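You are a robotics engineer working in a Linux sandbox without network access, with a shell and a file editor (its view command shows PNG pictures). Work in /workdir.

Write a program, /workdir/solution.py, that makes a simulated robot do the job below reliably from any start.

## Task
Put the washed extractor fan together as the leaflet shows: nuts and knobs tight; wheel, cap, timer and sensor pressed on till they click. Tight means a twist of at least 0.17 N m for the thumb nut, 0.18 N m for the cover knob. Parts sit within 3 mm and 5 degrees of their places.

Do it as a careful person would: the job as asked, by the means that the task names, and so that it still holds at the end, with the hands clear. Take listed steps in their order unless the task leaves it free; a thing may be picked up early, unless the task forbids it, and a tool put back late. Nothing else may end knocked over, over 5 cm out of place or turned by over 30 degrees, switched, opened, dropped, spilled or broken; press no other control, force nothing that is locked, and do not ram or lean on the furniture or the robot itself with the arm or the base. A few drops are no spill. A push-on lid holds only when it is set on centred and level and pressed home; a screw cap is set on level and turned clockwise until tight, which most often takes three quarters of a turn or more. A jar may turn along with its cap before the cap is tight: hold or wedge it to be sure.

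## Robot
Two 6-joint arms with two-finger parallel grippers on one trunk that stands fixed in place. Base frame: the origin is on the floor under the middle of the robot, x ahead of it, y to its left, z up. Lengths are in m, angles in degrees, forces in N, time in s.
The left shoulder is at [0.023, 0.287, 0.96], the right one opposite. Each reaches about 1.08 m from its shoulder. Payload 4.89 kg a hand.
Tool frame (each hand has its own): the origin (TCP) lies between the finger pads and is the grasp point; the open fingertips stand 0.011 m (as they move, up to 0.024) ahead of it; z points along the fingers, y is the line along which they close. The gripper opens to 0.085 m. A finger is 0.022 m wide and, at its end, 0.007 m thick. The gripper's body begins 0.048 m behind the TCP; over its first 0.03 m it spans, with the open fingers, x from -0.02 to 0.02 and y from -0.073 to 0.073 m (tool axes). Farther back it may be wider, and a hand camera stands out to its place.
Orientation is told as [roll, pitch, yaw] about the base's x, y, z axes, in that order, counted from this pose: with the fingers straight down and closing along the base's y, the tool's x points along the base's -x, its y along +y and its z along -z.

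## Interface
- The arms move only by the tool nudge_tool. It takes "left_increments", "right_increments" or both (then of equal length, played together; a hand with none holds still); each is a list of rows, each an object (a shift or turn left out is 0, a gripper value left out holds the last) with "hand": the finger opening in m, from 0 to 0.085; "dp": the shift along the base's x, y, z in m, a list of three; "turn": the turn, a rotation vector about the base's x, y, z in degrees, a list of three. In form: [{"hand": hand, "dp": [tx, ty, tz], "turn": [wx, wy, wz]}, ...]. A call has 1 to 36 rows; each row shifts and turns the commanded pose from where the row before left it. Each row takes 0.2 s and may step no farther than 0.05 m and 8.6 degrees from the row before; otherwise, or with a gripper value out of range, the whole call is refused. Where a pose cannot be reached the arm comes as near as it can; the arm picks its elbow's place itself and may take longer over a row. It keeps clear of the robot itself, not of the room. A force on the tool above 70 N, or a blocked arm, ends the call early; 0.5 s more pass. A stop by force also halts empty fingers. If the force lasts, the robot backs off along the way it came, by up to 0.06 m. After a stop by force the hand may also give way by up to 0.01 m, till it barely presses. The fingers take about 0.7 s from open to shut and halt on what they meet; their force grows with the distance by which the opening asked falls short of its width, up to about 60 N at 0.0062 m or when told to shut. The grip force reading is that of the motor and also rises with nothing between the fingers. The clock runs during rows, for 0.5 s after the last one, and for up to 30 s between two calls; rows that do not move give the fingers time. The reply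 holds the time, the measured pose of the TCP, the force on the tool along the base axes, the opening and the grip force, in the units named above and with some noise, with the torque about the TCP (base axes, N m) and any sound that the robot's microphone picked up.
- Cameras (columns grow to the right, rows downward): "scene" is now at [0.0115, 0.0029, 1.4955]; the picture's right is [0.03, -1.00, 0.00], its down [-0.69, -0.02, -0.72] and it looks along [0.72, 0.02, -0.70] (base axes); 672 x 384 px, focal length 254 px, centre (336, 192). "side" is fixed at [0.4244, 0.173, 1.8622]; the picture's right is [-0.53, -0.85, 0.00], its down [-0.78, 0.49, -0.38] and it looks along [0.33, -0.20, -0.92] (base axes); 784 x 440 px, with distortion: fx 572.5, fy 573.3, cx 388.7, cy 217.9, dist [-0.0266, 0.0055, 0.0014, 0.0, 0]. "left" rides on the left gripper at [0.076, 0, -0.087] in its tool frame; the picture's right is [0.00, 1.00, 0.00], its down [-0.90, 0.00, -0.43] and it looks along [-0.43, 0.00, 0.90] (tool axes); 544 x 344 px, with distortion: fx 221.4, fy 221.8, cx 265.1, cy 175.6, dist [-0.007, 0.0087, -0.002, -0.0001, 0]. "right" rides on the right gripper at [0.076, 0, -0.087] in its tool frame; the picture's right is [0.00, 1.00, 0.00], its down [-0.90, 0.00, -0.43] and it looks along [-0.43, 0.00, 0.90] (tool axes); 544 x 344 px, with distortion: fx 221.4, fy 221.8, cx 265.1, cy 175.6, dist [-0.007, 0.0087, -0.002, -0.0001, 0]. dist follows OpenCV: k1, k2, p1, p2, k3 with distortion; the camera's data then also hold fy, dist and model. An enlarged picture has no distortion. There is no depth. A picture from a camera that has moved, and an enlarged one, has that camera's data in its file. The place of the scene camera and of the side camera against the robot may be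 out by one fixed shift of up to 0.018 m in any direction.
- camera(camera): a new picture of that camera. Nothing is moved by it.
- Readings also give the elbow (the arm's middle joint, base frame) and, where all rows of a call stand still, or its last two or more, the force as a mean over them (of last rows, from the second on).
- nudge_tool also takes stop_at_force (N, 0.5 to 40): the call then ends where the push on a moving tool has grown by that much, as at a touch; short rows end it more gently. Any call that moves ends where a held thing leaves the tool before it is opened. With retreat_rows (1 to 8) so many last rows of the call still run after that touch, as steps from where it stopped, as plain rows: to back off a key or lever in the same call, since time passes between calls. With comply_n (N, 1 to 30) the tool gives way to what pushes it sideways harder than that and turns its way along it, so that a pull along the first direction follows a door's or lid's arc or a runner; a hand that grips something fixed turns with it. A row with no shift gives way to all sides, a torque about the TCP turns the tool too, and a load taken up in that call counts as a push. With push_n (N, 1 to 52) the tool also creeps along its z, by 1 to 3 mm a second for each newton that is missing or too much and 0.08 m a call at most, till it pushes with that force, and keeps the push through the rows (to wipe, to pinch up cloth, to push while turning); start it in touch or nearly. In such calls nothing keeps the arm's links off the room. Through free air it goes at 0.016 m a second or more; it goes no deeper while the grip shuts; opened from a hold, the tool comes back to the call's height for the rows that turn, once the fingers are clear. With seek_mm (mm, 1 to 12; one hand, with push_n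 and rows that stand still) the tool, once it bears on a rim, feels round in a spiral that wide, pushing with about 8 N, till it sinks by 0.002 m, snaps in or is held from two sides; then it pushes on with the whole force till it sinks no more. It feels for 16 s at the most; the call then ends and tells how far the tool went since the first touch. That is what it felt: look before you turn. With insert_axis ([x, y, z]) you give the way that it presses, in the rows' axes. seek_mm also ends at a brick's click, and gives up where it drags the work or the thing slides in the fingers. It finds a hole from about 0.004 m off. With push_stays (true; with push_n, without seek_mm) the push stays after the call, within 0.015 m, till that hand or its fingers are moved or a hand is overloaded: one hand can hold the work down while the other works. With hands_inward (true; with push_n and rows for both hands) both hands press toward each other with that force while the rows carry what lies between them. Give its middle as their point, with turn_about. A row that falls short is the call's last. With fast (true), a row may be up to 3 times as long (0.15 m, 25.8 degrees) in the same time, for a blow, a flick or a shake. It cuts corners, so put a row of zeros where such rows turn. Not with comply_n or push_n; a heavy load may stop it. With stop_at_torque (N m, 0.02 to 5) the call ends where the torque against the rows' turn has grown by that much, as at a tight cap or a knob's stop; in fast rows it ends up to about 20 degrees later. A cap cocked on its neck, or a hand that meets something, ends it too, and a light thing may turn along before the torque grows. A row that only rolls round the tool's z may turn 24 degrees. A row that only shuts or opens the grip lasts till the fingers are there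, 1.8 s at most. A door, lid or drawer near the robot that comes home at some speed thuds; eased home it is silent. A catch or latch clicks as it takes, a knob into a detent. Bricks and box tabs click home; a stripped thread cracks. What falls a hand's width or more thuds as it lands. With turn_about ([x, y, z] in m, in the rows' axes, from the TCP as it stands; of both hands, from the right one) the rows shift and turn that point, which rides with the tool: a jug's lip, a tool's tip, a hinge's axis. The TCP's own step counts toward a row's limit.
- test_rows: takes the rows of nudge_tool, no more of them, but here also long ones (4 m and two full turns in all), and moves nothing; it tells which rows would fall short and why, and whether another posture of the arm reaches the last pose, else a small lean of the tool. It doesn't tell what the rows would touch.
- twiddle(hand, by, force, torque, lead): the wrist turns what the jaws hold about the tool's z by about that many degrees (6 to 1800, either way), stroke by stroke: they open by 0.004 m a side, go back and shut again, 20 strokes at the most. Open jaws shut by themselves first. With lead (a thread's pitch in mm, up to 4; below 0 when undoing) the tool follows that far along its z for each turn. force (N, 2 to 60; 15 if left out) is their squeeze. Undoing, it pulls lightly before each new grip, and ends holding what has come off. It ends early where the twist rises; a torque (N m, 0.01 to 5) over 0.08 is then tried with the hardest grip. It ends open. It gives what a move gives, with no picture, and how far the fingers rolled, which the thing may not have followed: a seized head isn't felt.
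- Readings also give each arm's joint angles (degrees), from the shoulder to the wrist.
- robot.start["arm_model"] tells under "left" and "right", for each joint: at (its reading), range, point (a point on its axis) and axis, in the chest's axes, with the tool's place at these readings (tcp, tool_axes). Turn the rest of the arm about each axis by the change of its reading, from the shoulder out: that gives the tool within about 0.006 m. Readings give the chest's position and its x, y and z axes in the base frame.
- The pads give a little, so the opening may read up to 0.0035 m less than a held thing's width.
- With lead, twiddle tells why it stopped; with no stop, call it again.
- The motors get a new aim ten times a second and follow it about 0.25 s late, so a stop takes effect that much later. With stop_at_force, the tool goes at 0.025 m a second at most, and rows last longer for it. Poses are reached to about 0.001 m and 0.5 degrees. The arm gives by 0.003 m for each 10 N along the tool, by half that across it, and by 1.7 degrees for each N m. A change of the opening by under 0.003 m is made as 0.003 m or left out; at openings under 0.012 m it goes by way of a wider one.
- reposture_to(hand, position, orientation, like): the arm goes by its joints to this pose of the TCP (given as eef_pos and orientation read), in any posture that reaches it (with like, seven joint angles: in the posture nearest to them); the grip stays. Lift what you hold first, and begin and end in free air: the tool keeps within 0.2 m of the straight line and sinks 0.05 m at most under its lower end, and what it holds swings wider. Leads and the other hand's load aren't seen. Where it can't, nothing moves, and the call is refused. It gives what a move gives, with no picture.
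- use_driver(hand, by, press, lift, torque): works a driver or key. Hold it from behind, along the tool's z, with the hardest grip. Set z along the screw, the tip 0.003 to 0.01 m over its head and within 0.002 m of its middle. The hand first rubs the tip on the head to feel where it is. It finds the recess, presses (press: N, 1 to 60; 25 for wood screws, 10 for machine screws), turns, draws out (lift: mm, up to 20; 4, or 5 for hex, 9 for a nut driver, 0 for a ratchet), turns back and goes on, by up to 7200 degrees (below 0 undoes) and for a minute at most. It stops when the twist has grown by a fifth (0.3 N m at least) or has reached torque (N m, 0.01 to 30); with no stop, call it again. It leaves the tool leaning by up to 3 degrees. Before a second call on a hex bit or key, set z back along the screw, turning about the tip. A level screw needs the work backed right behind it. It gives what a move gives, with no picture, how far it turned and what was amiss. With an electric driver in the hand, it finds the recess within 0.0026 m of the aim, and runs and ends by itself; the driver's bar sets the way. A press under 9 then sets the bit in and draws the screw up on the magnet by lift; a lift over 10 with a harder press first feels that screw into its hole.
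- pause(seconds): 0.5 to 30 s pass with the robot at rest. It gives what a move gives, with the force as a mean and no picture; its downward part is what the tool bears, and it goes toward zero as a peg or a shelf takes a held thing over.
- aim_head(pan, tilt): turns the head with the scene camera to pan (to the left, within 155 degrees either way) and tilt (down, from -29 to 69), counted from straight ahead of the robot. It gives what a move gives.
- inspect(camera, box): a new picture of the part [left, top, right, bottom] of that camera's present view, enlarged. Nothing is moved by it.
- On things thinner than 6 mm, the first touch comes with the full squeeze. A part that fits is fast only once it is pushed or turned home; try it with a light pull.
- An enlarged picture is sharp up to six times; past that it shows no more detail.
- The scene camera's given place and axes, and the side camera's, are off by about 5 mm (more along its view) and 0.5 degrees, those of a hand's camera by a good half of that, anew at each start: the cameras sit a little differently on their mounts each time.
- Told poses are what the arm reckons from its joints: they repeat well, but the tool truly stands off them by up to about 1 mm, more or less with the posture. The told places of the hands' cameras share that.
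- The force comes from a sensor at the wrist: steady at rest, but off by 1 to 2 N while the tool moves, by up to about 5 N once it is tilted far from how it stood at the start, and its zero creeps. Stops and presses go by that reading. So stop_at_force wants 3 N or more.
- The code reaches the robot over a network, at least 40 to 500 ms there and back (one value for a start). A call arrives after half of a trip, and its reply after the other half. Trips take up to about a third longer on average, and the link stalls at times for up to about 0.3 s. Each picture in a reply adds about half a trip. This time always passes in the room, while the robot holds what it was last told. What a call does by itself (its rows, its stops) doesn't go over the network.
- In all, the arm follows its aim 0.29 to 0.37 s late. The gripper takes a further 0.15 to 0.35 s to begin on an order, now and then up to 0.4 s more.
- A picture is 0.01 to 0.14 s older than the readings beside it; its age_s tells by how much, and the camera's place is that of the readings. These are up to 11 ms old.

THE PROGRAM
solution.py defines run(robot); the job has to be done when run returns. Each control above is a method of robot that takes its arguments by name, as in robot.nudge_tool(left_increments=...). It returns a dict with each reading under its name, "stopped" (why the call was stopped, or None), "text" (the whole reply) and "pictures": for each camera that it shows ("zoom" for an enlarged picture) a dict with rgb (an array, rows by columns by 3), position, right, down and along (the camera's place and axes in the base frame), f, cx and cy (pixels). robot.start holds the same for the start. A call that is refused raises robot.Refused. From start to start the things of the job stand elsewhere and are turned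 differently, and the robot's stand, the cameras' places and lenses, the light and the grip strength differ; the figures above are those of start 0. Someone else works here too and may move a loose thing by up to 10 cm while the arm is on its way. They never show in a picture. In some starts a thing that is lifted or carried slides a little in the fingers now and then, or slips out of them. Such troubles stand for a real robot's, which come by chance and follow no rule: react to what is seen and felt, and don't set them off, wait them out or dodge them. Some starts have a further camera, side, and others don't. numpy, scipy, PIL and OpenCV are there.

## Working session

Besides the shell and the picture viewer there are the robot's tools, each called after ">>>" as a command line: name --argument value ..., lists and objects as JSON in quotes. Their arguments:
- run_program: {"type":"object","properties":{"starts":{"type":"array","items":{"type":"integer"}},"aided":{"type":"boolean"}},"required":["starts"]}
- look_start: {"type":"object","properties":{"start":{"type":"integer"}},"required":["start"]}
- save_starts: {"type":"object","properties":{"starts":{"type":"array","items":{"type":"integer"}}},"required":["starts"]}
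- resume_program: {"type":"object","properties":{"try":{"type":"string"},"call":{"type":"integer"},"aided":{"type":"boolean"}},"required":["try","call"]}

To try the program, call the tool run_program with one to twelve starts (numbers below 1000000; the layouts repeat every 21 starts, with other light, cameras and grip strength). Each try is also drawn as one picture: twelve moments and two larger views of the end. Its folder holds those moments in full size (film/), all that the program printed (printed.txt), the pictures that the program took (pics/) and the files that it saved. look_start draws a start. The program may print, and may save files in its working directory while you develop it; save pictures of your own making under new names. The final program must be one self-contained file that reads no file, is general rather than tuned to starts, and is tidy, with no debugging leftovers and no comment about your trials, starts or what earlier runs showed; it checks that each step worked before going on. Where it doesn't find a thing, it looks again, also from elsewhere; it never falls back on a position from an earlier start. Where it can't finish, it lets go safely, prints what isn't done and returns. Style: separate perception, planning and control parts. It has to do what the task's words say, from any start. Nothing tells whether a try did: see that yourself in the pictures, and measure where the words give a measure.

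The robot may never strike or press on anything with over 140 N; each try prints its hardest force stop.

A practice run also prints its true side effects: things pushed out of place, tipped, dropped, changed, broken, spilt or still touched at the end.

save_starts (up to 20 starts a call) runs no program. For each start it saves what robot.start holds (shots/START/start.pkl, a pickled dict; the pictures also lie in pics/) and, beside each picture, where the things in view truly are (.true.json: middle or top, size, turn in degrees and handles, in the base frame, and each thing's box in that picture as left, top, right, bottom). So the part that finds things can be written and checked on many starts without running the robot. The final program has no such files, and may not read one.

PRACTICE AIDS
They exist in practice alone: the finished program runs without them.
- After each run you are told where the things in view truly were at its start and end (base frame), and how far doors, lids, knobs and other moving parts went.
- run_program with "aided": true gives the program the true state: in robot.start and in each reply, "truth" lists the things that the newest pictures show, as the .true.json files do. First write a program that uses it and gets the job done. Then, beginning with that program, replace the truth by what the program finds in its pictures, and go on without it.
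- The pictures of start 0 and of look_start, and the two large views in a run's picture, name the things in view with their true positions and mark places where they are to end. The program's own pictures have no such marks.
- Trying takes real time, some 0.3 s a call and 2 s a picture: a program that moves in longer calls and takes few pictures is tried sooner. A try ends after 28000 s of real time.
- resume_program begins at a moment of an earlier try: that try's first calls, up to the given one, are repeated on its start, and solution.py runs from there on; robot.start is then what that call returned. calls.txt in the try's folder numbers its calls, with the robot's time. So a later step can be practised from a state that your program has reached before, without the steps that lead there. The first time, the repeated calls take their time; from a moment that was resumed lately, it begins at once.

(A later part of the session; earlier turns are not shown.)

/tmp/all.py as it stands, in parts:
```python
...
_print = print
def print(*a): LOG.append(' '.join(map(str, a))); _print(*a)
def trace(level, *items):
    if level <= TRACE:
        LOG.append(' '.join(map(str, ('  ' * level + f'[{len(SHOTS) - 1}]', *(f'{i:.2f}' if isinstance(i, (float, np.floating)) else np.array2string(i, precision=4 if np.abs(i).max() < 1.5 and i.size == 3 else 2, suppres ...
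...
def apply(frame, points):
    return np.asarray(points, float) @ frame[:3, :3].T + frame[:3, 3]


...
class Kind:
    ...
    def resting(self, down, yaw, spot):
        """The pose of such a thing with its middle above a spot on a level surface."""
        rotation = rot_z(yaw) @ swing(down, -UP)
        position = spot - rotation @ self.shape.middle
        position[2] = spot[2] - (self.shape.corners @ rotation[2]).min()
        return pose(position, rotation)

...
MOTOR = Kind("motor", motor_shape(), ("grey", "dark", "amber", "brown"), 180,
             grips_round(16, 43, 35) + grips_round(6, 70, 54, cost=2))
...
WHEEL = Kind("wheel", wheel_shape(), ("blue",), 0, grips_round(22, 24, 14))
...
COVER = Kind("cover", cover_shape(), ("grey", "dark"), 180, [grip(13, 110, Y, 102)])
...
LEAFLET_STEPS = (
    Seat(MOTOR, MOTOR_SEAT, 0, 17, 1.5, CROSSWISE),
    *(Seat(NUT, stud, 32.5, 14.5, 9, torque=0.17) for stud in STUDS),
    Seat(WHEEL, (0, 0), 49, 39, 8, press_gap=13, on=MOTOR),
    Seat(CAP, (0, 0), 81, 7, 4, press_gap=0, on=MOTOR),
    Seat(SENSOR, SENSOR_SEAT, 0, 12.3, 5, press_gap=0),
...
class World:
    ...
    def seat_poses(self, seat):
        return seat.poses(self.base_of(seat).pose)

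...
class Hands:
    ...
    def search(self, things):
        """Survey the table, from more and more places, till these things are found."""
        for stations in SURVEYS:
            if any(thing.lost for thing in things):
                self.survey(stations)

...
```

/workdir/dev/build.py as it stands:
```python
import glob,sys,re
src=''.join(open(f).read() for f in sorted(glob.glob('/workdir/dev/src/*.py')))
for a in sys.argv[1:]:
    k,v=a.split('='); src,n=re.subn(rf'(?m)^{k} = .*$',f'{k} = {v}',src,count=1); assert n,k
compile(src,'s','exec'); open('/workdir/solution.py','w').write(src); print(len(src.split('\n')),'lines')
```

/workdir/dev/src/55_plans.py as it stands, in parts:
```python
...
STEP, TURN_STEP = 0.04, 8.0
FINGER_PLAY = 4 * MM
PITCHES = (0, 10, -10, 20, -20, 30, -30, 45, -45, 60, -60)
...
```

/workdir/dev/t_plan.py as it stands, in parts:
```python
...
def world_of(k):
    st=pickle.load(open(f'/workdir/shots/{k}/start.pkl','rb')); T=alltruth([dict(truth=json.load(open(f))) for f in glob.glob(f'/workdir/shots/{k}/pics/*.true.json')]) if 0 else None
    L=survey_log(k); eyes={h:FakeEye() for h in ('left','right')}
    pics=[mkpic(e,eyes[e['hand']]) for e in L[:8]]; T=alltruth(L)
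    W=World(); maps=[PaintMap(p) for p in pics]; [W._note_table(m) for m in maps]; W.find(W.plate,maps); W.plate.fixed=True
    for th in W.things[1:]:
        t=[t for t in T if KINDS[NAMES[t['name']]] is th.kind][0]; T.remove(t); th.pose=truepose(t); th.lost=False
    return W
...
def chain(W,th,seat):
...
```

```bash
cd /workdir/dev; sed -i 's/^FINGER_PLAY = 4 \* MM/FINGER_PLAY = 5 * MM/' src/55_plans.py; python t_plan.py 11 ; cat > t_fall.py <<'E'
from t_plan import *
W=world_of(int(sys.argv[1])); rng=np.random.default_rng(1)
for seat in LEAFLET_STEPS[:-1]:
    th=[t for t in W.things if t.kind is seat.kind and not t.fixed][0]; k=th.kind; p0=th.pose
    for down in [] if k in (COVER,WHEEL) else [*(k.sides or (X,)),Z]:
        if k is MOTOR and down==Z: continue
        t0=time.time(); th.pose=k.resting(down,rng.uniform(0,360),np.r_[apply(p0,k.shape.middle)[:2],.74]); th.fallen=True
        dv._print(k.name,np.round(down,1),chain(W,th,seat),f'{time.time()-t0:.0f}s')
    th.pose=W.seat_poses(seat)[0]; th.fixed=True
E
(python t_fall.py 3 > /tmp/o1 & python t_fall.py 6 > /tmp/o2; wait; cat /tmp/o1 /tmp/o2 | cut -c1-220)
```

```text
11 b nut l0/0:2.5 | ensor r45/45:7.8@0.69 l0/0:0.5 | timer r0/0:8.1@0.86 r45/45:7.6@0.83 r0/0:0.6 9s
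motor [1 0 0]  r45/45:9.7@0.92 r0/0:0.5 3s
thumb nut [1.  0.3 0. ]  r0/0:12.1@0.83 r45/45:12.0h8@0.84 r0/0:0.5 5s
thumb nut [0 0 1]  r30/60:17.6@0.90 r45/45:12.0h8@0.91 r0/0:0.5 5s
thumb nut [1.  0.3 0. ]  r45/45:11.9h8@0.66 r0/0:0.5 2s
thumb nut [0 0 1]  r30/60:17.6@0.66 r45/45:11.9h8@0.66 r0/0:0.5 7s
cap [1 0 0]  r45/45:12.7h12@0.66 r0/0:0.5 2s
cap [0 0 1]  r45/45:20.8h8@0.67 r45/45:12.7h12@0.67 r0/0:0.5 8s
sensor [1 0 0]  l45/45:9.8@0.67 r0/0:0.5 2s
sensor [0 0 1]  r45/52:19.0h12@0.67 l45/45:7.5@0.74 r0/0:0.5 6s
timer [0 1 0]  r0/0:7.6@0.70 r45/45:7.7@0.68 r0/0:0.6 7s
timer [1 0 0]  r45/45:7.7@0.86 r0/0:0.6 2s
timer [0 0 1]  r45/45:13.4@0.69 r45/45:7.7@0.68 r0/0:0.6 4s
filter [1 0 0]  r30/60:9.3@0.74 r0/0:0.6 1s
filter [0 1 0]  r30/60:11.5@0.74 r0/0:0.6 1s
filter [0 0 1]  r60/30:15.8h8@0.72 r45/45:7.6@0.73 r0/0:0.6 4s
knob [1.  0.3 0. ]  l45/45:9.7@0.69 r0/0:0.5 3s
knob [0 0 1]  l45/45:17.1@0.70 l45/45:9.5@0.73 r0/0:0.5 7s
motor [1 0 0]  r30/60:9.9@0.84 r0/0:0.5 3s
thumb nut [1.  0.3 0. ]  r0/0:12.2@0.83 r45/45:11.9h8@0.83 r0/0:0.5 7s
thumb nut [0 0 1]  r30/60:17.7@0.83 r45/45:11.9h8@0.83 r0/0:0.5 7s
thumb nut [1.  0.3 0. ]  r10/10:12.5@0.83 r45/45:11.9h8@0.83 r0/0:0.5 5s
thumb nut [0 0 1]  r30/60:17.9@0.83 r45/45:11.9h8@0.83 r0/0:0.5 5s
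cap [1 0 0]  r45/45:12.5h12@0.76 r0/0:0.5 2s
cap [0 0 1]  r30/60:23.7h12@0.76 r45/45:12.6h12@0.76 r0/0:0.5 6s
sensor [1 0 0]  r45/45:7.9@0.72 l0/0:0.6 2s
sensor [0 0 1]  r45/45:17.3h8@0.70 r45/45:7.7@0.68 l0/0:0.5 6s
timer [0 1 0]  r30/60:7.9@0.82 r0/0:0.6 1s
timer [1 0 0]  r45/45:7.7@0.82 r0/0:0.6 2s
timer [0 0 1]  r45/45:13.5@0.73 r45/45:7.6@0.73 r0/0:0.6 5s
filter [1 0 0]  r45/45:7.7@0.71 r0/0:0.6 2s
filter [0 1 0]  r45/45:7.6@0.66 l0/0:0.6 1s
filter [0 0 1]  r60/30:15.8h8@0.69 r45/45:7.6@0.72 r0/0:0.6 3s
knob [1.  0.3 0. ]  l45/45:9.6@0.70 l0/0:0.5 3s
knob [0 0 1]  l45/45:16.9@0.71 l45/45:9.5@0.73 l0/0:0.5 7s
```

```bash
cd /workdir/dev; python build.py; cat > sh.py <<'E'
import sys,re,glob
# python sh.py run pattern  -> filtered trace
pat=sys.argv[2] if len(sys.argv)>2 else r'Trying|Giving|DONE|Error|Traceback|not clear|pressed|twist|inserted|sought|real'
for f in sorted(glob.glob(f'/workdir/runs/{sys.argv[1]}*/trace.txt')):
    print('==',f.split('/')[-2]); prev=None; out=[]
    for l in open(f):
        if re.search(pat,l):
            l=re.sub(r'\s+',' ',l.strip())[:int(sys.argv[3]) if len(sys.argv)>3 else 150]
            if l!=prev: out.append(l)
            prev=l
    print((' | ' if len(sys.argv)<3 else '\n').join(out))
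E
```

```text
2118 lines
```

>>> run_program --starts '[0,1,2,3,4,5]' --aided true

```text
start 0: the program ran to its end; ended at 2637 s after 890 calls; force stops 0; side effects: none; picture: runs/021_start0/film.png
truly, at the start (base frame, m): fan motor middle [0.851, -0.19, 0.784], turned -162.0 degrees; filter cassette middle [0.786, -0.395, 0.765], turned -123.0 degrees; fan cover middle [0.875, 0.325, 0.798], turned 43.0 degrees; thumb nut middle [0.777, -0.188, 0.746], turned 57.0 degrees; thumb nut middle [0.909, -0.283, 0.746], turned -103.0 degrees; blower wheel middle [0.651, -0.225, 0.756], turned 5.0 degrees; shaft cap middle [0.809, -0.313, 0.746], turned -147.0 degrees; timer module middle [0.662, -0.13, 0.753], turned 66.0 degrees; humidity sensor middle [0.669, -0.359, 0.749], turned 5.0 degrees; cover knob middle [0.688, 0.341, 0.75], turned -52.0 degrees; cover knob middle [0.703, 0.245, 0.75], turned 160.0 degrees
truly, at the end (base frame, m): fan motor middle [0.816, 0.016, 0.808], turned -90.0 degrees; filter cassette middle [0.786, -0.395, 0.765], turned -123.0 degrees; fan cover middle [0.875, 0.325, 0.798], turned 43.0 degrees; thumb nut middle [0.857, 0.016, 0.803], turned 39.0 degrees; thumb nut middle [0.773, 0.016, 0.803], turned -117.0 degrees; blower wheel middle [0.816, 0.016, 0.829], turned 35.0 degrees; shaft cap middle [0.816, 0.016, 0.851], turned -71.0 degrees; timer module middle [0.869, -0.21, 0.757], turned 0.0 degrees; humidity sensor middle [0.867, 0.078, 0.781], turned -120.0 degrees; cover knob middle [0.688, 0.341, 0.75], turned -52.0 degrees; cover knob middle [0.703, 0.245, 0.75], turned 160.0 degrees
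Trying again: the timer does not go into its seat
Trying again: the timer does not go into its seat
Trying again: the timer does not go into its seat
Trying again: the timer is not where it was
Trying again: the timer does not go into its seat
Trying again: something slipped from the right hand
Trying again: the timer does not go into its seat
Trying again: the timer does not go into its seat
Trying again: the timer does not go into its seat
Trying again: the timer does not go into its seat
Trying again: the timer does not go into its seat
Trying again: the timer does not go into its seat
Trying again: the timer does not go into its seat
Giving up: the timer does not go into its seat. Not fitted: timer, filter, cover, knob, knob.
real 2100 cpu 169

start 1: the program ran to its end; ended at 1840 s after 756 calls; force stops 0; side effects: none; picture: runs/021_start1/film.png
truly, at the start (base frame, m): fan motor middle [0.948, 0.047, 0.784], turned -117.0 degrees; filter cassette middle [0.683, -0.37, 0.765], turned 132.0 degrees; fan cover middle [0.847, 0.339, 0.798], turned -25.0 degrees; thumb nut middle [0.668, 0.207, 0.746], turned 142.0 degrees; thumb nut middle [0.87, -0.114, 0.746], turned -167.0 degrees; blower wheel middle [0.81, -0.319, 0.756], turned -163.0 degrees; shaft cap middle [0.858, -0.16, 0.746], turned -10.0 degrees; timer module middle [0.727, -0.133, 0.753], turned 127.0 degrees; humidity sensor middle [0.668, 0.092, 0.749], turned -133.0 degrees; cover knob middle [0.637, 0.295, 0.75], turned 157.0 degrees; cover knob middle [0.673, 0.399, 0.75], turned -2.0 degrees
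truly, at the end (base frame, m): fan motor middle [0.814, 0.066, 0.808], turned -91.0 degrees; filter cassette middle [0.778, -0.002, 0.789], turned -90.0 degrees; fan cover middle [0.815, 0.051, 0.822], turned -90.0 degrees; thumb nut middle [0.773, 0.066, 0.803], turned 110.0 degrees; thumb nut middle [0.857, 0.066, 0.803], turned -151.0 degrees; blower wheel middle [0.814, 0.066, 0.829], turned -133.0 degrees; shaft cap middle [0.814, 0.066, 0.851], turned -41.0 degrees; timer module middle [0.865, -0.01, 0.781], turned 90.0 degrees; humidity sensor middle [0.867, 0.128, 0.781], turned -179.0 degrees; cover knob middle [0.815, 0.142, 0.873], turned 117.0 degrees; cover knob middle [0.673, 0.399, 0.75], turned -2.0 degrees
Trying again: the timer does not go into its seat
Trying again: the knob stands -2.4 mm off its seat
Trying again: the knob stands -2.7 mm off its seat
Trying again: the knob stands -2.6 mm off its seat
Trying again: the knob stands -2.5 mm off its seat
Trying again: the knob stands -2.8 mm off its seat
Trying again: the knob stands -2.6 mm off its seat
Trying again: the knob stands -2.6 mm off its seat
Trying again: the knob stands -2.8 mm off its seat
Trying again: the knob stands -2.6 mm off its seat
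Trying again: the knob stands -2.6 mm off its seat
Trying again: the knob stands -2.6 mm off its seat
Trying again: the knob stands -2.6 mm off its seat
Trying again: the knob stands -2.5 mm off its seat
Giving up: the knob stands -2.7 mm off its seat. Not fitted: knob, knob.
real 1519 cpu 77

start 2: the program ran to its end; ended at 3112 s after 975 calls; force stops 0; side effects: none; picture: runs/021_start2/film.png
truly, at the start (base frame, m): fan motor middle [0.769, -0.154, 0.784], turned -31.0 degrees; filter cassette middle [0.679, -0.157, 0.765], turned -148.0 degrees; fan cover middle [0.843, 0.292, 0.798], turned -171.0 degrees; thumb nut middle [0.623, -0.209, 0.746], turned 51.0 degrees; thumb nut middle [0.855, -0.15, 0.746], turned 41.0 degrees; blower wheel middle [0.899, -0.285, 0.756], turned -18.0 degrees; shaft cap middle [0.658, -0.1, 0.746], turned -152.0 degrees; timer module middle [0.634, 0.031, 0.753], turned 165.0 degrees; humidity sensor middle [0.642, -0.38, 0.749], turned -166.0 degrees; cover knob middle [0.635, 0.218, 0.75], turned -166.0 degrees; cover knob middle [0.642, 0.315, 0.75], turned -82.0 degrees
truly, at the end (base frame, m): fan motor middle [0.765, 0.066, 0.808], turned -90.0 degrees; filter cassette middle [0.679, -0.157, 0.765], turned -148.0 degrees; fan cover middle [0.843, 0.292, 0.798], turned -171.0 degrees; thumb nut middle [0.723, 0.066, 0.803], turned 37.0 degrees; thumb nut middle [0.807, 0.066, 0.803], turned 31.0 degrees; blower wheel middle [0.765, 0.066, 0.829], turned -3.0 degrees; shaft cap middle [0.765, 0.066, 0.851], turned -108.0 degrees; timer module middle [0.76, -0.119, 0.757], turned -165.0 degrees; humidity sensor middle [0.817, 0.128, 0.781], turned 30.0 degrees; cover knob middle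 [0.635, 0.218, 0.75], turned -166.0 degrees; cover knob middle [0.642, 0.315, 0.75], turned -82.0 degrees
Trying again: the wheel is not where it was
Trying again: the timer does not go into its seat
Trying again: the timer does not go into its seat
Trying again: the timer does not go into its seat
Trying again: the timer does not go into its seat
Trying again: the timer does not go into its seat
Trying again: the timer does not go into its seat
Trying again: the timer does not go into its seat
Trying again: the timer does not go into its seat
Trying again: the timer does not go into its seat
Trying again: the timer does not go into its seat
Trying again: the timer does not go into its seat
Trying again: the timer does not go into its seat
Trying again: the timer does not go into its seat
Giving up: the timer does not go into its seat. Not fitted: timer, filter, cover, knob, knob.
real 2463 cpu 202

start 3: the program ran to its end; ended at 3491 s after 990 calls; force stops 0; side effects: none; picture: runs/021_start3/film.png
truly, at the start (base frame, m): fan motor middle [0.939, -0.2, 0.784], turned 68.0 degrees; filter cassette middle [0.745, -0.253, 0.765], turned -126.0 degrees; fan cover middle [0.779, 0.287, 0.798], turned 134.0 degrees; thumb nut middle [0.93, -0.395, 0.746], turned -75.0 degrees; thumb nut middle [0.629, -0.279, 0.746], turned -5.0 degrees; blower wheel middle [0.931, -0.052, 0.756], turned 155.0 degrees; shaft cap middle [0.652, -0.497, 0.746], turned 90.0 degrees; timer module middle [0.74, -0.326, 0.753], turned 161.0 degrees; humidity sensor middle [0.658, -0.084, 0.749], turned 0.0 degrees; cover knob middle [0.624, -0.035, 0.75], turned 137.0 degrees; cover knob middle [0.603, 0.306, 0.75], turned -24.0 degrees
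truly, at the end (base frame, m): fan motor middle [0.894, -0.16, 0.784], turned 33.0 degrees; filter cassette middle [0.745, -0.253, 0.765], turned -126.0 degrees; fan cover middle [0.779, 0.287, 0.798], turned 134.0 degrees; thumb nut middle [0.93, -0.395, 0.746], turned -75.0 degrees; thumb nut middle [0.629, -0.279, 0.746], turned -5.0 degrees; blower wheel middle [0.931, -0.052, 0.756], turned 155.0 degrees; shaft cap middle [0.652, -0.497, 0.746], turned 90.0 degrees; timer module middle [0.74, -0.326, 0.753], turned 161.0 degrees; humidity sensor middle [0.658, -0.084, 0.749], turned 0.0 degrees; cover knob middle [0.624, -0.035, 0.75], turned 137.0 degrees; cover knob middle [0.603, 0.306, 0.75], turned -24.0 degrees
Trying again: something slipped from the right hand
Trying again: the motor is nowhere to be seen
Trying again: the motor is nowhere to be seen
Trying again: the motor is nowhere to be seen
Trying again: the motor is nowhere to be seen
Trying again: the motor is nowhere to be seen
Trying again: the motor is nowhere to be seen
Trying again: the motor is nowhere to be seen
Trying again: the motor is nowhere to be seen
Trying again: the motor is nowhere to be seen
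Trying again: the motor is nowhere to be seen
Trying again: the motor is nowhere to be seen
Trying again: the motor is nowhere to be seen
Giving up: the motor is nowhere to be seen. Not fitted: motor, thumb nut, thumb nut, wheel, cap, sensor, timer, filter, cover, knob, knob.
real 3141 cpu 784

start 4: the program ran to its end; ended at 823 s after 290 calls; force stops 0; side effects: fan sensor is still touched; picture: runs/021_start4/film.png
truly, at the start (base frame, m): fan motor middle [0.735, -0.402, 0.784], turned 133.0 degrees; filter cassette middle [0.827, -0.109, 0.765], turned -42.0 degrees; fan cover middle [0.909, 0.293, 0.798], turned 167.0 degrees; thumb nut middle [0.894, -0.33, 0.746], turned -148.0 degrees; thumb nut middle [0.718, -0.287, 0.746], turned 129.0 degrees; blower wheel middle [0.924, -0.215, 0.756], turned 143.0 degrees; shaft cap middle [0.739, -0.103, 0.746], turned 120.0 degrees; timer module middle [0.676, 0.063, 0.753], turned 50.0 degrees; humidity sensor middle [1.012, -0.064, 0.749], turned -67.0 degrees; cover knob middle [0.695, 0.297, 0.75], turned 101.0 degrees; cover knob middle [0.689, 0.236, 0.75], turned -39.0 degrees
truly, at the end (base frame, m): fan motor middle [0.816, 0.066, 0.808], turned 90.0 degrees; filter cassette middle [0.827, -0.109, 0.765], turned -42.0 degrees; fan cover middle [0.909, 0.293, 0.798], turned 167.0 degrees; thumb nut middle [0.773, 0.066, 0.803], turned -131.0 degrees; thumb nut middle [0.857, 0.066, 0.803], turned 149.0 degrees; blower wheel middle [0.816, 0.066, 0.829], turned 172.0 degrees; shaft cap middle [0.816, 0.066, 0.851], turned 166.0 degrees; timer module middle [0.676, 0.063, 0.753], turned 50.0 degrees; humidity sensor middle [0.917, -0.15, 0.749], turned 180.0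 degrees; cover knob middle [0.695, 0.297, 0.75], turned 101.0 degrees; cover knob middle [0.689, 0.236, 0.75], turned -39.0 degrees; leaflet middle [1.17, -0.004, 0.873], turned -85.0 degrees
Trying again: a move was refused: row 6 steps farther than a row can; nothing moved
Trying again: a move was refused: row 6 steps farther than a row can; nothing moved
Trying again: a move was refused: row 6 steps farther than a row can; nothing moved
Trying again: a move was refused: row 6 steps farther than a row can; nothing moved
Trying again: a move was refused: row 6 steps farther than a row can; nothing moved
Trying again: a move was refused: row 6 steps farther than a row can; nothing moved
Trying again: a move was refused: row 6 steps farther than a row can; nothing moved
Trying again: a move was refused: row 6 steps farther than a row can; nothing moved
Trying again: a move was refused: row 6 steps farther than a row can; nothing moved
Trying again: a move was refused: row 6 steps farther than a row can; nothing moved
Trying again: a move was refused: row 6 steps farther than a row can; nothing moved
Trying again: a move was refused: row 6 steps farther than a row can; nothing moved
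Trying again: a move was refused: row 6 steps farther than a row can; nothing moved
Giving up: a move was refused: row 6 steps farther than a row can; nothing moved. Not fitted: sensor, timer, filter, cover, knob, knob.
Trying again: a move was refused: row 6 steps farther than a row can; nothing moved
Trying again: a move was refused: row 6 steps farther than a row can; nothing moved
Trying again: a move was refused: row 6 steps farther than a row can; nothing moved
Trying again: a move was refused: row 6 steps farther than a row can; nothing moved
Trying again: a move was refused: row 6 steps farther than a row can; nothing moved
Trying again: a move was refused: row 6 steps farther than a row can; nothing moved
Trying again: a move was refused: row 6 steps farther than a row can; nothing moved
Trying again: a move was refused: row 6 steps farther than a row can; nothing moved
Trying again: a move was refused: row 6 steps farther than a row can; nothing moved
Trying again: a move was refused: row 6 steps farther than a row can; nothing moved
Trying again: a move was refused: row 6 steps farther than a row can; nothing moved
Trying again: a move was refused: row 6 steps farther than a row can; nothing moved
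Trying again: a move was refused: row 6 steps farther than a row can; nothing moved
The hands are not clear: a move was refused: row 6 steps farther than a row can; nothing moved
real 770 cpu 50

start 5: the program ran to its end; ended at 2244 s after 718 calls; force stops 0; side effects: none; picture: runs/021_start5/film.png
truly, at the start (base frame, m): fan motor middle [0.895, -0.27, 0.784], turned 20.0 degrees; filter cassette middle [0.812, -0.408, 0.765], turned 11.0 degrees; fan cover middle [0.844, 0.222, 0.798], turned -4.0 degrees; thumb nut middle [0.701, -0.011, 0.746], turned -59.0 degrees; thumb nut middle [0.674, -0.331, 0.746], turned 120.0 degrees; blower wheel middle [0.848, -0.516, 0.756], turned -167.0 degrees; shaft cap middle [0.873, -0.362, 0.746], turned 26.0 degrees; timer module middle [0.811, -0.214, 0.753], turned 143.0 degrees; humidity sensor middle [0.966, -0.094, 0.749], turned -153.0 degrees; cover knob middle [0.682, 0.106, 0.75], turned -33.0 degrees; cover knob middle [0.668, 0.227, 0.75], turned 96.0 degrees
truly, at the end (base frame, m): fan motor middle [0.816, -0.034, 0.808], turned 90.0 degrees; filter cassette middle [0.777, -0.102, 0.789], turned 89.0 degrees; fan cover middle [0.814, -0.05, 0.822], turned -90.0 degrees; thumb nut middle [0.857, -0.034, 0.803], turned -77.0 degrees; thumb nut middle [0.773, -0.034, 0.803], turned 113.0 degrees; blower wheel middle [0.816, -0.034, 0.829], turned -137.0 degrees; shaft cap middle [0.816, -0.034, 0.851], turned 100.0 degrees; timer module middle [0.865, -0.11, 0.781], turned 91.0 degrees; humidity sensor middle [0.867, 0.028, 0.781], turned -80.0 degrees; cover knob middle [0.815, 0.042, 0.873], turned -44.0 degrees; cover knob middle [0.815, -0.142, 0.873], turned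 30.0 degrees
Trying again: a move was refused: row 6 steps farther than a row can; nothing moved
Trying again: the timer does not go into its seat
Trying again: the timer does not go into its seat
Trying again: the timer does not go into its seat
Trying again: the timer does not go into its seat
Trying again: the timer does not go into its seat
real 1827 cpu 106
```

```bash
cd /workdir/runs; awk '/DONE sensor/{f=1} f' 021_start0/trace.txt | grep -v confirm | cut -c1-270 | head -42; echo; for s in 1 5; do awk '/DONE sensor/{f=1} /DONE timer/{f=0} f' 021_start$s/trace.txt | grep -E "inserted|sought|pressed|push_n': [0-9]+\}|plan.*True" | cut -c1-200 | uniq | tail -12; echo; done
```

```text
[63] DONE sensor 0.94 825.90
[63] plan timer right cost 7.69 grasp [ 18.2   41.16   0.   -23.86] to [ 0.7  -0.17  0.74] [-22.5  -38.97   0.   -30.  ] False
  [65] measure timer support 0.93 share 0.71 moved [-0.16 -0.  ] turn -0.19
[65] plan timer right cost 7.69 grasp [ 18.48  41.03   0.   -24.24] to [ 0.7  -0.17  0.74] [-22.5  -38.97   0.   -30.  ] False
  [66] measure timer support 0.85 share 0.74 moved [0.26 0.01] turn -0.06
    [66] right 850.00 10 {'stop_at_force': 5} [ 0.6763 -0.1359  0.7674] [  0.   45.3 -24. ] F [ 0.2 -0.4 -0.6] T 0.02 gap 46.00
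  [67] held timer [-0.05  0.07  0.07 -0.02 -0.25  0.1 ] support 0.88 share 0.61 | free [-0.77  0.04  1.99 -0.01  3.37  0.11] 0.81
    [67] right 861.00 12 {'stop_at_force': 3.5} [ 0.6889 -0.1633  0.7727] [  0.  -45.  -29.8] F [0.5 1.9 1.7] T -0.22 gap 36.10 stopped in row 8: 
[67] plan timer right cost 0.60 grasp [ 0.  0.  0. 60.] to [ 0.8653 -0.0597  0.764 ] [ 0.    0.    0.   90.19] True
  [69] measure timer support 0.96 share 0.94 moved [ 0.27 -0.07] turn -0.02
[69] plan timer right cost 0.60 grasp [ 0.    0.    0.   60.25] to [ 0.8653 -0.0597  0.764 ] [ 0.    0.    0.   90.19] True
  [70] measure timer support 0.94 share 0.94 moved [-0.36  0.12] turn 0.11
    [70] right 876.40 8 {'stop_at_force': 5} [ 0.7004 -0.1699  0.7807] [ 0.3  0.  60.3] F [0.  0.  0.3] T 0.01 gap 36.30
  [71] held timer [-0.39  0.02 -0.05  0.02 -0.06 -0.02] support 0.86 share 0.72 | free [ 0.11  0.06 -0.7  -0.04 -0.22  0.16] 0.87
  [71] align [-0.22  0.06] support 0.77 evidence 57.06 bias [0.0134 0.1234 0.2   ]
    [71] right 888.00 11 {'stop_at_force': 6} [ 0.8656 -0.06    0.8131] [ 0.   0.2 90.3] F [0.3 0.7 0.7] T 0.01 gap 26.00 stopped in row 7: 
[71] inserted to 8.35 off [0.32 0.25]
    [71] right 894.00 2 {'push_n': 10, 'seek_mm': 4, 'insert_axis': [0, 0, -1]} [ 0.8646 -0.0605  0.8126] [-1.1 -0.7 90.4] F [1.2 1.  1.2] T -0.01 gap 26.00 the right tool went since the first touch: [-0.0009, -0.0007, -0.0007] stopped in row 2: it sank and bears again,
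[71] sought to 7.87 off [0.09 0.39]
  [72] held timer [-0.06 -0.03 -0.02  0.06 -0.22 -0.09] support 0.85 share 0.73 | free [ 0.04 -0.02 -0.16  0.05 -0.34 -0.11] 0.85
  [72] align [0.01 0.07] support 0.75 evidence 53.52 bias [0.236  0.0643 0.2   ]
    [72] right 906.20 11 {'stop_at_force': 6} [ 0.8654 -0.0599  0.8134] [-0.1  0.2 90.1] F [0.  0.4 0.7] T 0.02 gap 26.00 stopped in row 7: 
[72] inserted to 8.67 off [0.23 0.53]
    [72] right 912.90 2 {'push_n': 10, 'seek_mm': 4, 'insert_axis': [0, 0, -1]} [ 0.8661 -0.0593  0.8124] [ 0.7  1.  90.5] F [-0.7 -0.7  1.7] T 0.01 gap 26.00 the right tool went since the first touch: [0.0006, 0.0007, -0.0009] stopped in row 2: it sank and bears again,
[72] sought to 7.67 off [0.37 0.56]
  [73] held timer [ 0.07  0.03 -0.05 -0.01  0.18  0.07] support 0.84 share 0.72 | free [ 0.65  0.08 -0.75 -0.09  0.2   0.25] 0.87
  [73] align [0.15 0.03] support 0.77 evidence 56.86 bias [ 0.2245 -0.0057  0.2   ]
    [73] right 922.50 11 {'stop_at_force': 6} [ 0.8653 -0.0598  0.8132] [ 0.1  0.4 90. ] F [0.4 0.7 1.2] T 0.00 gap 26.00 stopped in row 7: 
[73] inserted to 8.52 off [-0.09  0.31]
    [73] right 927.40 2 {'push_n': 10, 'seek_mm': 4, 'insert_axis': [0, 0, -1]} [ 0.8647 -0.0604  0.8123] [-1.  -0.3 90.5] F [0.3 0.5 1.2] T -0.01 gap 26.00 the right tool went since the first touch: [-0.0009, -0.0005, -0.0008] stopped in row 2: it sank and bears again,
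[73] sought to 7.63 off [0.08 0.22]
Trying again: the timer does not go into its seat
    [73] right 942.20 40 {'stop_at_force': 3.5} [ 0.8599 -0.2102  0.7807] [0.  0.  0.2] F [ 0.4 -0.2  1.1] T 0.00 gap 26.00 stopped in row 36: 
  [76] suspects timer [[0.86, -0.21, 0.745]]
  [79] suspects timer [[0.86, -0.21, 0.753]]
  [79] examine timer [ 0.8601 -0.2102  0.7584] down [ 0.0013 -0.003  -1.    ] low 0.39 support 0.81 share 0.95 evidence 367.84
  [79] examine timer [ 0.86   -0.2102  0.7584] down [-0.0011  0.003  -1.    ] low 0.39 support 0.81 share 0.95 evidence 367.28
  [79] examine timer [ 0.8601 -0.2102  0.7584] down [ 0.0011 -0.0029 -1.    ] low 0.39 support 0.81 share 0.95 evidence 366.99
  [79] examine timer [ 0.8601 -0.2102  0.7584] down [ 0.0011 -0.003  -1.    ] low 0.39 support 0.81 share 0.95 evidence 365.95
[79] plan timer right cost 0.59 grasp [-0.17 -0.    0.    0.11] to [ 0.8653 -0.0597  0.764 ] [-0.07 -0.    0.   90.19] True
  [81] measure timer support 0.89 share 0.94 moved [-0.12  0.02] turn -0.51
[81] plan timer right cost 0.59 grasp [-0.17  0.    0.   -0.4 ] to [ 0.8653 -0.0597  0.764 ] [-0.07 -0.    0.   90.19] True

[77] sought to 5.25 off [ 0.07 -0.25]
[78] inserted to 8.25 off [0.55 0.16]
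[78] sought to 5.06 off [ 0.15 -0.09]
[84] plan timer right cost 0.89 grasp [ 0.12  0.03  0.   15.24] to [ 0.8651 -0.0099  0.764 ] [-0.31 -0.    0.   90.13] True
[86] plan timer right cost 0.89 grasp [ 0.12  0.03  0.   15.23] to [ 0.8651 -0.0099  0.764 ] [-0.31 -0.    0.   90.13] True
[88] inserted to 9.21 off [ 0.13 -0.57]
[88] sought to 6.14 off [ 0.19 -0.97]
[89] inserted to 8.96 off [ 0.24 -0.21]
[89] sought to 1.96 off [0.2  0.19]
    [89] right 1161.10 3 {'push_n': 18} [ 0.8654 -0.0102  0.8276] [-0.3 -0.4  0.2] F [ 0.  -0.4 15.6] T 0.00 gap 16.50
    [89] right 1162.60 3 {'push_n': 32} [ 0.8658 -0.01    0.8223] [-0.2 -0.3  0.2] F [-1.9 -1.4 22.8] T 0.04 gap 16.80 heard: snap
[89] pressed to -1.70 True

[132] sought to 6.17 off [0.62 0.2 ]
[133] inserted to 8.86 off [ 0.19 -0.34]
[133] sought to 5.98 off [ 0.26 -0.24]
[139] plan timer right cost 0.59 grasp [-0.11 -0.    0.    0.36] to [ 0.8647 -0.1101  0.764 ] [-0.14  0.    0.   89.94] True
[141] plan timer right cost 0.59 grasp [-0.11 -0.    0.    0.05] to [ 0.8647 -0.1101  0.764 ] [-0.14  0.    0.   89.94] True
[143] inserted to 8.45 off [ 0.27 -0.29]
[143] sought to 5.46 off [ 0.01 -0.19]
[144] inserted to 8.66 off [ 0.38 -0.11]
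[144] sought to 4.36 off [ 0.14 -0.65]
    [144] right 1831.70 3 {'push_n': 18} [ 0.8647 -0.1097  0.8277] [ 0.1  0.2 -0.1] F [-3.5 -0.9 17.7] T 0.00 gap 16.90
    [144] right 1833.30 3 {'push_n': 32} [ 0.8649 -0.1096  0.8227] [0.  0.2 0. ] F [-4.9 -1.1 22.8] T 0.02 gap 16.90 heard: snap
[144] pressed to -1.30 True
```

```bash
cd /workdir/dev; wc -l src/*.py; cat src/00_head.py src/10_geometry.py src/24_kinds.py
```

```text
    25 src/00_head.py
     9 src/01_trace.py
    12 src/02_debug.py
    87 src/10_geometry.py
   172 src/20_shapes.py
   107 src/22_models.py
   147 src/24_kinds.py
   156 src/30_edges.py
   150 src/35_finding.py
    31 src/38_eye.py
   267 src/40_world.py
    67 src/50_reach.py
   100 src/52_relief.py
   215 src/55_plans.py
    94 src/60_arm.py
   132 src/65_hands.py
   212 src/70_skills.py
   113 src/80_job.py
    21 src/99_debug.py
  2117 total
"""Puts the extractor fan together as its leaflet shows.

The parts of the program, in their order:
  geometry and models  what the fan's parts and the gripper look like
  perception           finding and measuring them in the pictures of the hand cameras
  planning             reach, clearance, grasps and paths
  control              moving the arms, and the skills built on that
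  the job              the leaflet's steps, each one checked
"""

import math
import re
from collections import namedtuple
from dataclasses import dataclass, field
from functools import cached_property, lru_cache, partial
from itertools import product

import cv2
import numpy as np
from scipy.spatial import ConvexHull
from scipy.spatial.transform import Rotation


class Setback(Exception):
    """A step did not go as planned."""


# ======================================================================================
# Geometry: poses are 4 x 4 matrices, lengths are in m, angles in degrees
# ======================================================================================

MM = 0.001
UP = np.array([0.0, 0.0, 1.0])
TOOL_DOWN = np.diag([-1.0, 1.0, -1.0])


def unit(v):
    v = np.asarray(v, float)
    return v / np.maximum(np.linalg.norm(v, axis=-1, keepdims=True), 1e-12)


def turn(vector):
    """The rotation matrix of a rotation vector."""
    return cv2.Rodrigues(np.radians(np.asarray(vector, float)))[0]


def turn_vector(rotation):
    return Rotation.from_matrix(rotation).as_rotvec(degrees=True)


def rot_x(angle):
    return turn([angle, 0, 0])


def rot_y(angle):
    return turn([0, angle, 0])


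def rot_z(angle):
    return turn([0, 0, angle])


def pose(position=(0, 0, 0), rotation=None):
    result = np.eye(4)
    result[:3, 3] = position
    if rotation is not None:
        result[:3, :3] = rotation
    return result


def inverse(frame):
    return pose(-frame[:3, :3].T @ frame[:3, 3], frame[:3, :3].T)


def apply(frame, points):
    return np.asarray(points, float) @ frame[:3, :3].T + frame[:3, 3]


def shifted(frame, shift):
    return pose(frame[:3, 3] + shift, frame[:3, :3])


def small_pose(six):
    """The pose of a shift in mm and a rotation vector."""
    return pose(np.asarray(six[:3]) * MM, turn(six[3:6]))


def wrap(angle, period=360.0):
    return (angle + period / 2) % period - period / 2


def heading(vector):
    return math.degrees(math.atan2(vector[1], vector[0]))


def angle_between(a, b):
    return math.degrees(math.acos(np.clip(unit(a) @ unit(b), -1, 1)))


def swing(a, b):
    """The least rotation that takes one direction to another."""
    axis = np.cross(a, b)
    return turn(unit(axis if np.linalg.norm(axis) > 1e-9 else np.roll(a, 1)) * angle_between(a, b))


def turned_about(frame, point, rotation):
    return pose(point + rotation @ (frame[:3, 3] - point), rotation @ frame[:3, :3])


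def tool_rotation(yaw, pitch=0.0):
    """Fingers down, then pitched about their closing line and turned about the vertical."""
    return rot_z(yaw) @ rot_y(pitch) @ TOOL_DOWN


# ======================================================================================
# The kinds of things on the table
# ======================================================================================

Grip = namedtuple("Grip", "width at across lowest cost")
Grip.__doc__ = "Pads this far apart meet round the point at, closing along across, no lower than lowest."


@dataclass(eq=False)
class Kind:
    """period is the turn after which a thing looks the same (0 if round). lies lists its own
    directions that point down as it is laid out, sides those that do so when it is put on its side.
    shows is the part of its outline that has to be in sight against the table to find it."""

    name: str
    shape: Shape
    paints: tuple
    period: float
    grips: list = field(default_factory=list)
    lies: tuple = ((0, 0, -1),)
    sides: tuple = ()
    shows: float = 0.7
    faces_robot: bool = False

    def resting(self, down, yaw, spot):
        """The pose of such a thing with its middle above a spot on a level surface."""
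        rotation = rot_z(yaw) @ swing(down, -UP)
        position = spot - rotation @ self.shape.middle
        position[2] = spot[2] - (self.shape.corners @ rotation[2]).min()
        return pose(position, rotation)

    def yaws(self, down, step):
        if self.faces_robot:
            return np.arange(-40, 41, 5)
        period = self.period if abs(down[2]) == 1 else 360
        return np.arange(0, max(period, 1), step)

    @property
    def symmetries(self):
        return [rot_z(angle) for angle in range(0, 360, self.period or 15)]

    @property
    def stances(self):
        """Its own directions that may point down when it is put on the table: upright first, on its head last."""
        return [-UP, *(symmetry @ side for symmetry in self.symmetries for side in self.sides), UP]

    @property
    def attitudes(self):
        """Rotations that sample all the ways in which it may lie after a fall."""
        around = self.period / 2 + np.arange(0, max(self.period, 1), 45)
        downs = [-UP, UP] + [rot_z(angle) @ rot_y(tilt) @ UP for angle in around for tilt in (45, 90, 135)]
        return [rot_z(yaw) @ swing(down, -UP) for down in downs for yaw in self.yaws(down, 30)]


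def grip(width, height, across, lowest, cost=0.0):
    return Grip(width * MM, UP * height * MM, unit(across), lowest * MM, cost)


def grips_round(width, height, lowest, step=15, first=0, cost=0.0):
    return [grip(width, height, rot_z(angle)[:, 0], lowest, cost) for angle in range(first, 180, step)]


X, Y, Z = (1, 0, 0), (0, 1, 0), (0, 0, 1)
ON_A_FLAT = (math.cos(math.pi / 12), math.sin(math.pi / 12), 0)

PLATE = Kind("base plate", plate_shape(), ("grey", "dark", "brown"), 360)
LEAFLET = Kind("leaflet", leaflet_shape(), ("grey", "dark", "blue", "red", "amber", "green", "brown"), 360,
               shows=0.03, faces_robot=True)
MOTOR = Kind("motor", motor_shape(), ("grey", "dark", "amber", "brown"), 180,
             grips_round(16, 43, 35) + grips_round(6, 70, 54, cost=2))
NUT = Kind("thumb nut", nut_shape(), ("amber",), 30,
           grips_round(24, 8.5, 2.5, 30, 15) + [grip(13, 6.5, Z, 0, cost=2)], sides=(ON_A_FLAT,))
WHEEL = Kind("wheel", wheel_shape(), ("blue",), 0, grips_round(22, 24, 14))
CAP = Kind("cap", cap_shape(), ("red",), 0, grips_round(18, 5, 1.5) + [grip(12, 6, Z, 0, cost=2)], sides=(X,))
SENSOR = Kind("sensor", sensor_shape(), ("amber",), 0,
              grips_round(18, 24, 17) + [grip(18, 10, Y, 17), grip(34, 17, Z, 0)],
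              lies=(X, (0, 0, -1)), sides=(X,))
TIMER = Kind("timer", timer_shape(), ("green",), 180,
             [grip(26, 24, Y, 17), grip(36, 24, X, 17), grip(36, 18, Z, 0)],
             lies=(Y, (0, 0, -1)), sides=(Y, X))
FILTER = Kind("filter", filter_shape(), ("grey", "dark"), 180, [grip(14, 40, X, 38), grip(60, 40, Y, 38)],
              sides=(X, Y))
COVER = Kind("cover", cover_shape(), ("grey", "dark"), 180, [grip(13, 110, Y, 102)])
KNOB = Kind("knob", knob_shape(), ("dark",), 30,
            grips_round(29.3, 12, 4, 30, 15) + [grip(20, 10, Z, 0, cost=2)], sides=(ON_A_FLAT,))

INVENTORY = (PLATE, COVER, LEAFLET, WHEEL, TIMER, CAP, NUT, NUT, SENSOR, FILTER, MOTOR, KNOB, KNOB)


@dataclass(eq=False)
class Thing:
    """One thing and what is known of it. A lost thing keeps the pose that it was last seen in,
    if any; a fallen one may lie in any way; held is its pose in the frame of the tool while a hand has it."""

    kind: Kind
    pose: np.ndarray = None
    lost: bool = True
    fixed: bool = False
    fallen: bool = False
    held: np.ndarray = None

    @property
    def middle(self):
        return apply(self.pose, self.kind.shape.middle)

    @property
    def corners(self):
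        return apply(self.pose, self.kind.shape.corners)

    @property
    def floor(self):
        return self.corners[:, 2].min()


@dataclass
class Seat:
    """Where a part belongs on the plate or on another part (mm), and at which yaws. On its way down
    it meets its seat entry mm above that place, and slips on to slip mm above it at most. Then it
    is pressed home by the fingertips, press_gap mm apart, or screwed down to a torque."""

    kind: Kind
    at: tuple
    height: float
    entry: float
    slip: float
    yaws: tuple = tuple(range(0, 360, 15))
    press_gap: float = None
    torque: float = None
    on: Kind = PLATE

    def poses(self, base):
        return np.array([base @ pose(np.r_[self.at, self.height] * MM, rot_z(yaw)) for yaw in self.yaws])


CROSSWISE = (90, -90)
LEAFLET_STEPS = (
    Seat(MOTOR, MOTOR_SEAT, 0, 17, 1.5, CROSSWISE),
    *(Seat(NUT, stud, 32.5, 14.5, 9, torque=0.17) for stud in STUDS),
    Seat(WHEEL, (0, 0), 49, 39, 8, press_gap=13, on=MOTOR),
    Seat(CAP, (0, 0), 81, 7, 4, press_gap=0, on=MOTOR),
    Seat(SENSOR, SENSOR_SEAT, 0, 12.3, 5, press_gap=0),
    Seat(TIMER, TIMER_SEAT, 0, 13, 5, CROSSWISE, press_gap=17),
    Seat(FILTER, FILTER_SEAT, 0, 15, 1.5, CROSSWISE),
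    Seat(COVER, (0, 0), 0, 16.5, 1.5, CROSSWISE),
    *(Seat(KNOB, post, COVER_HEIGHT, 13, 9, torque=0.18) for post in POSTS))
```

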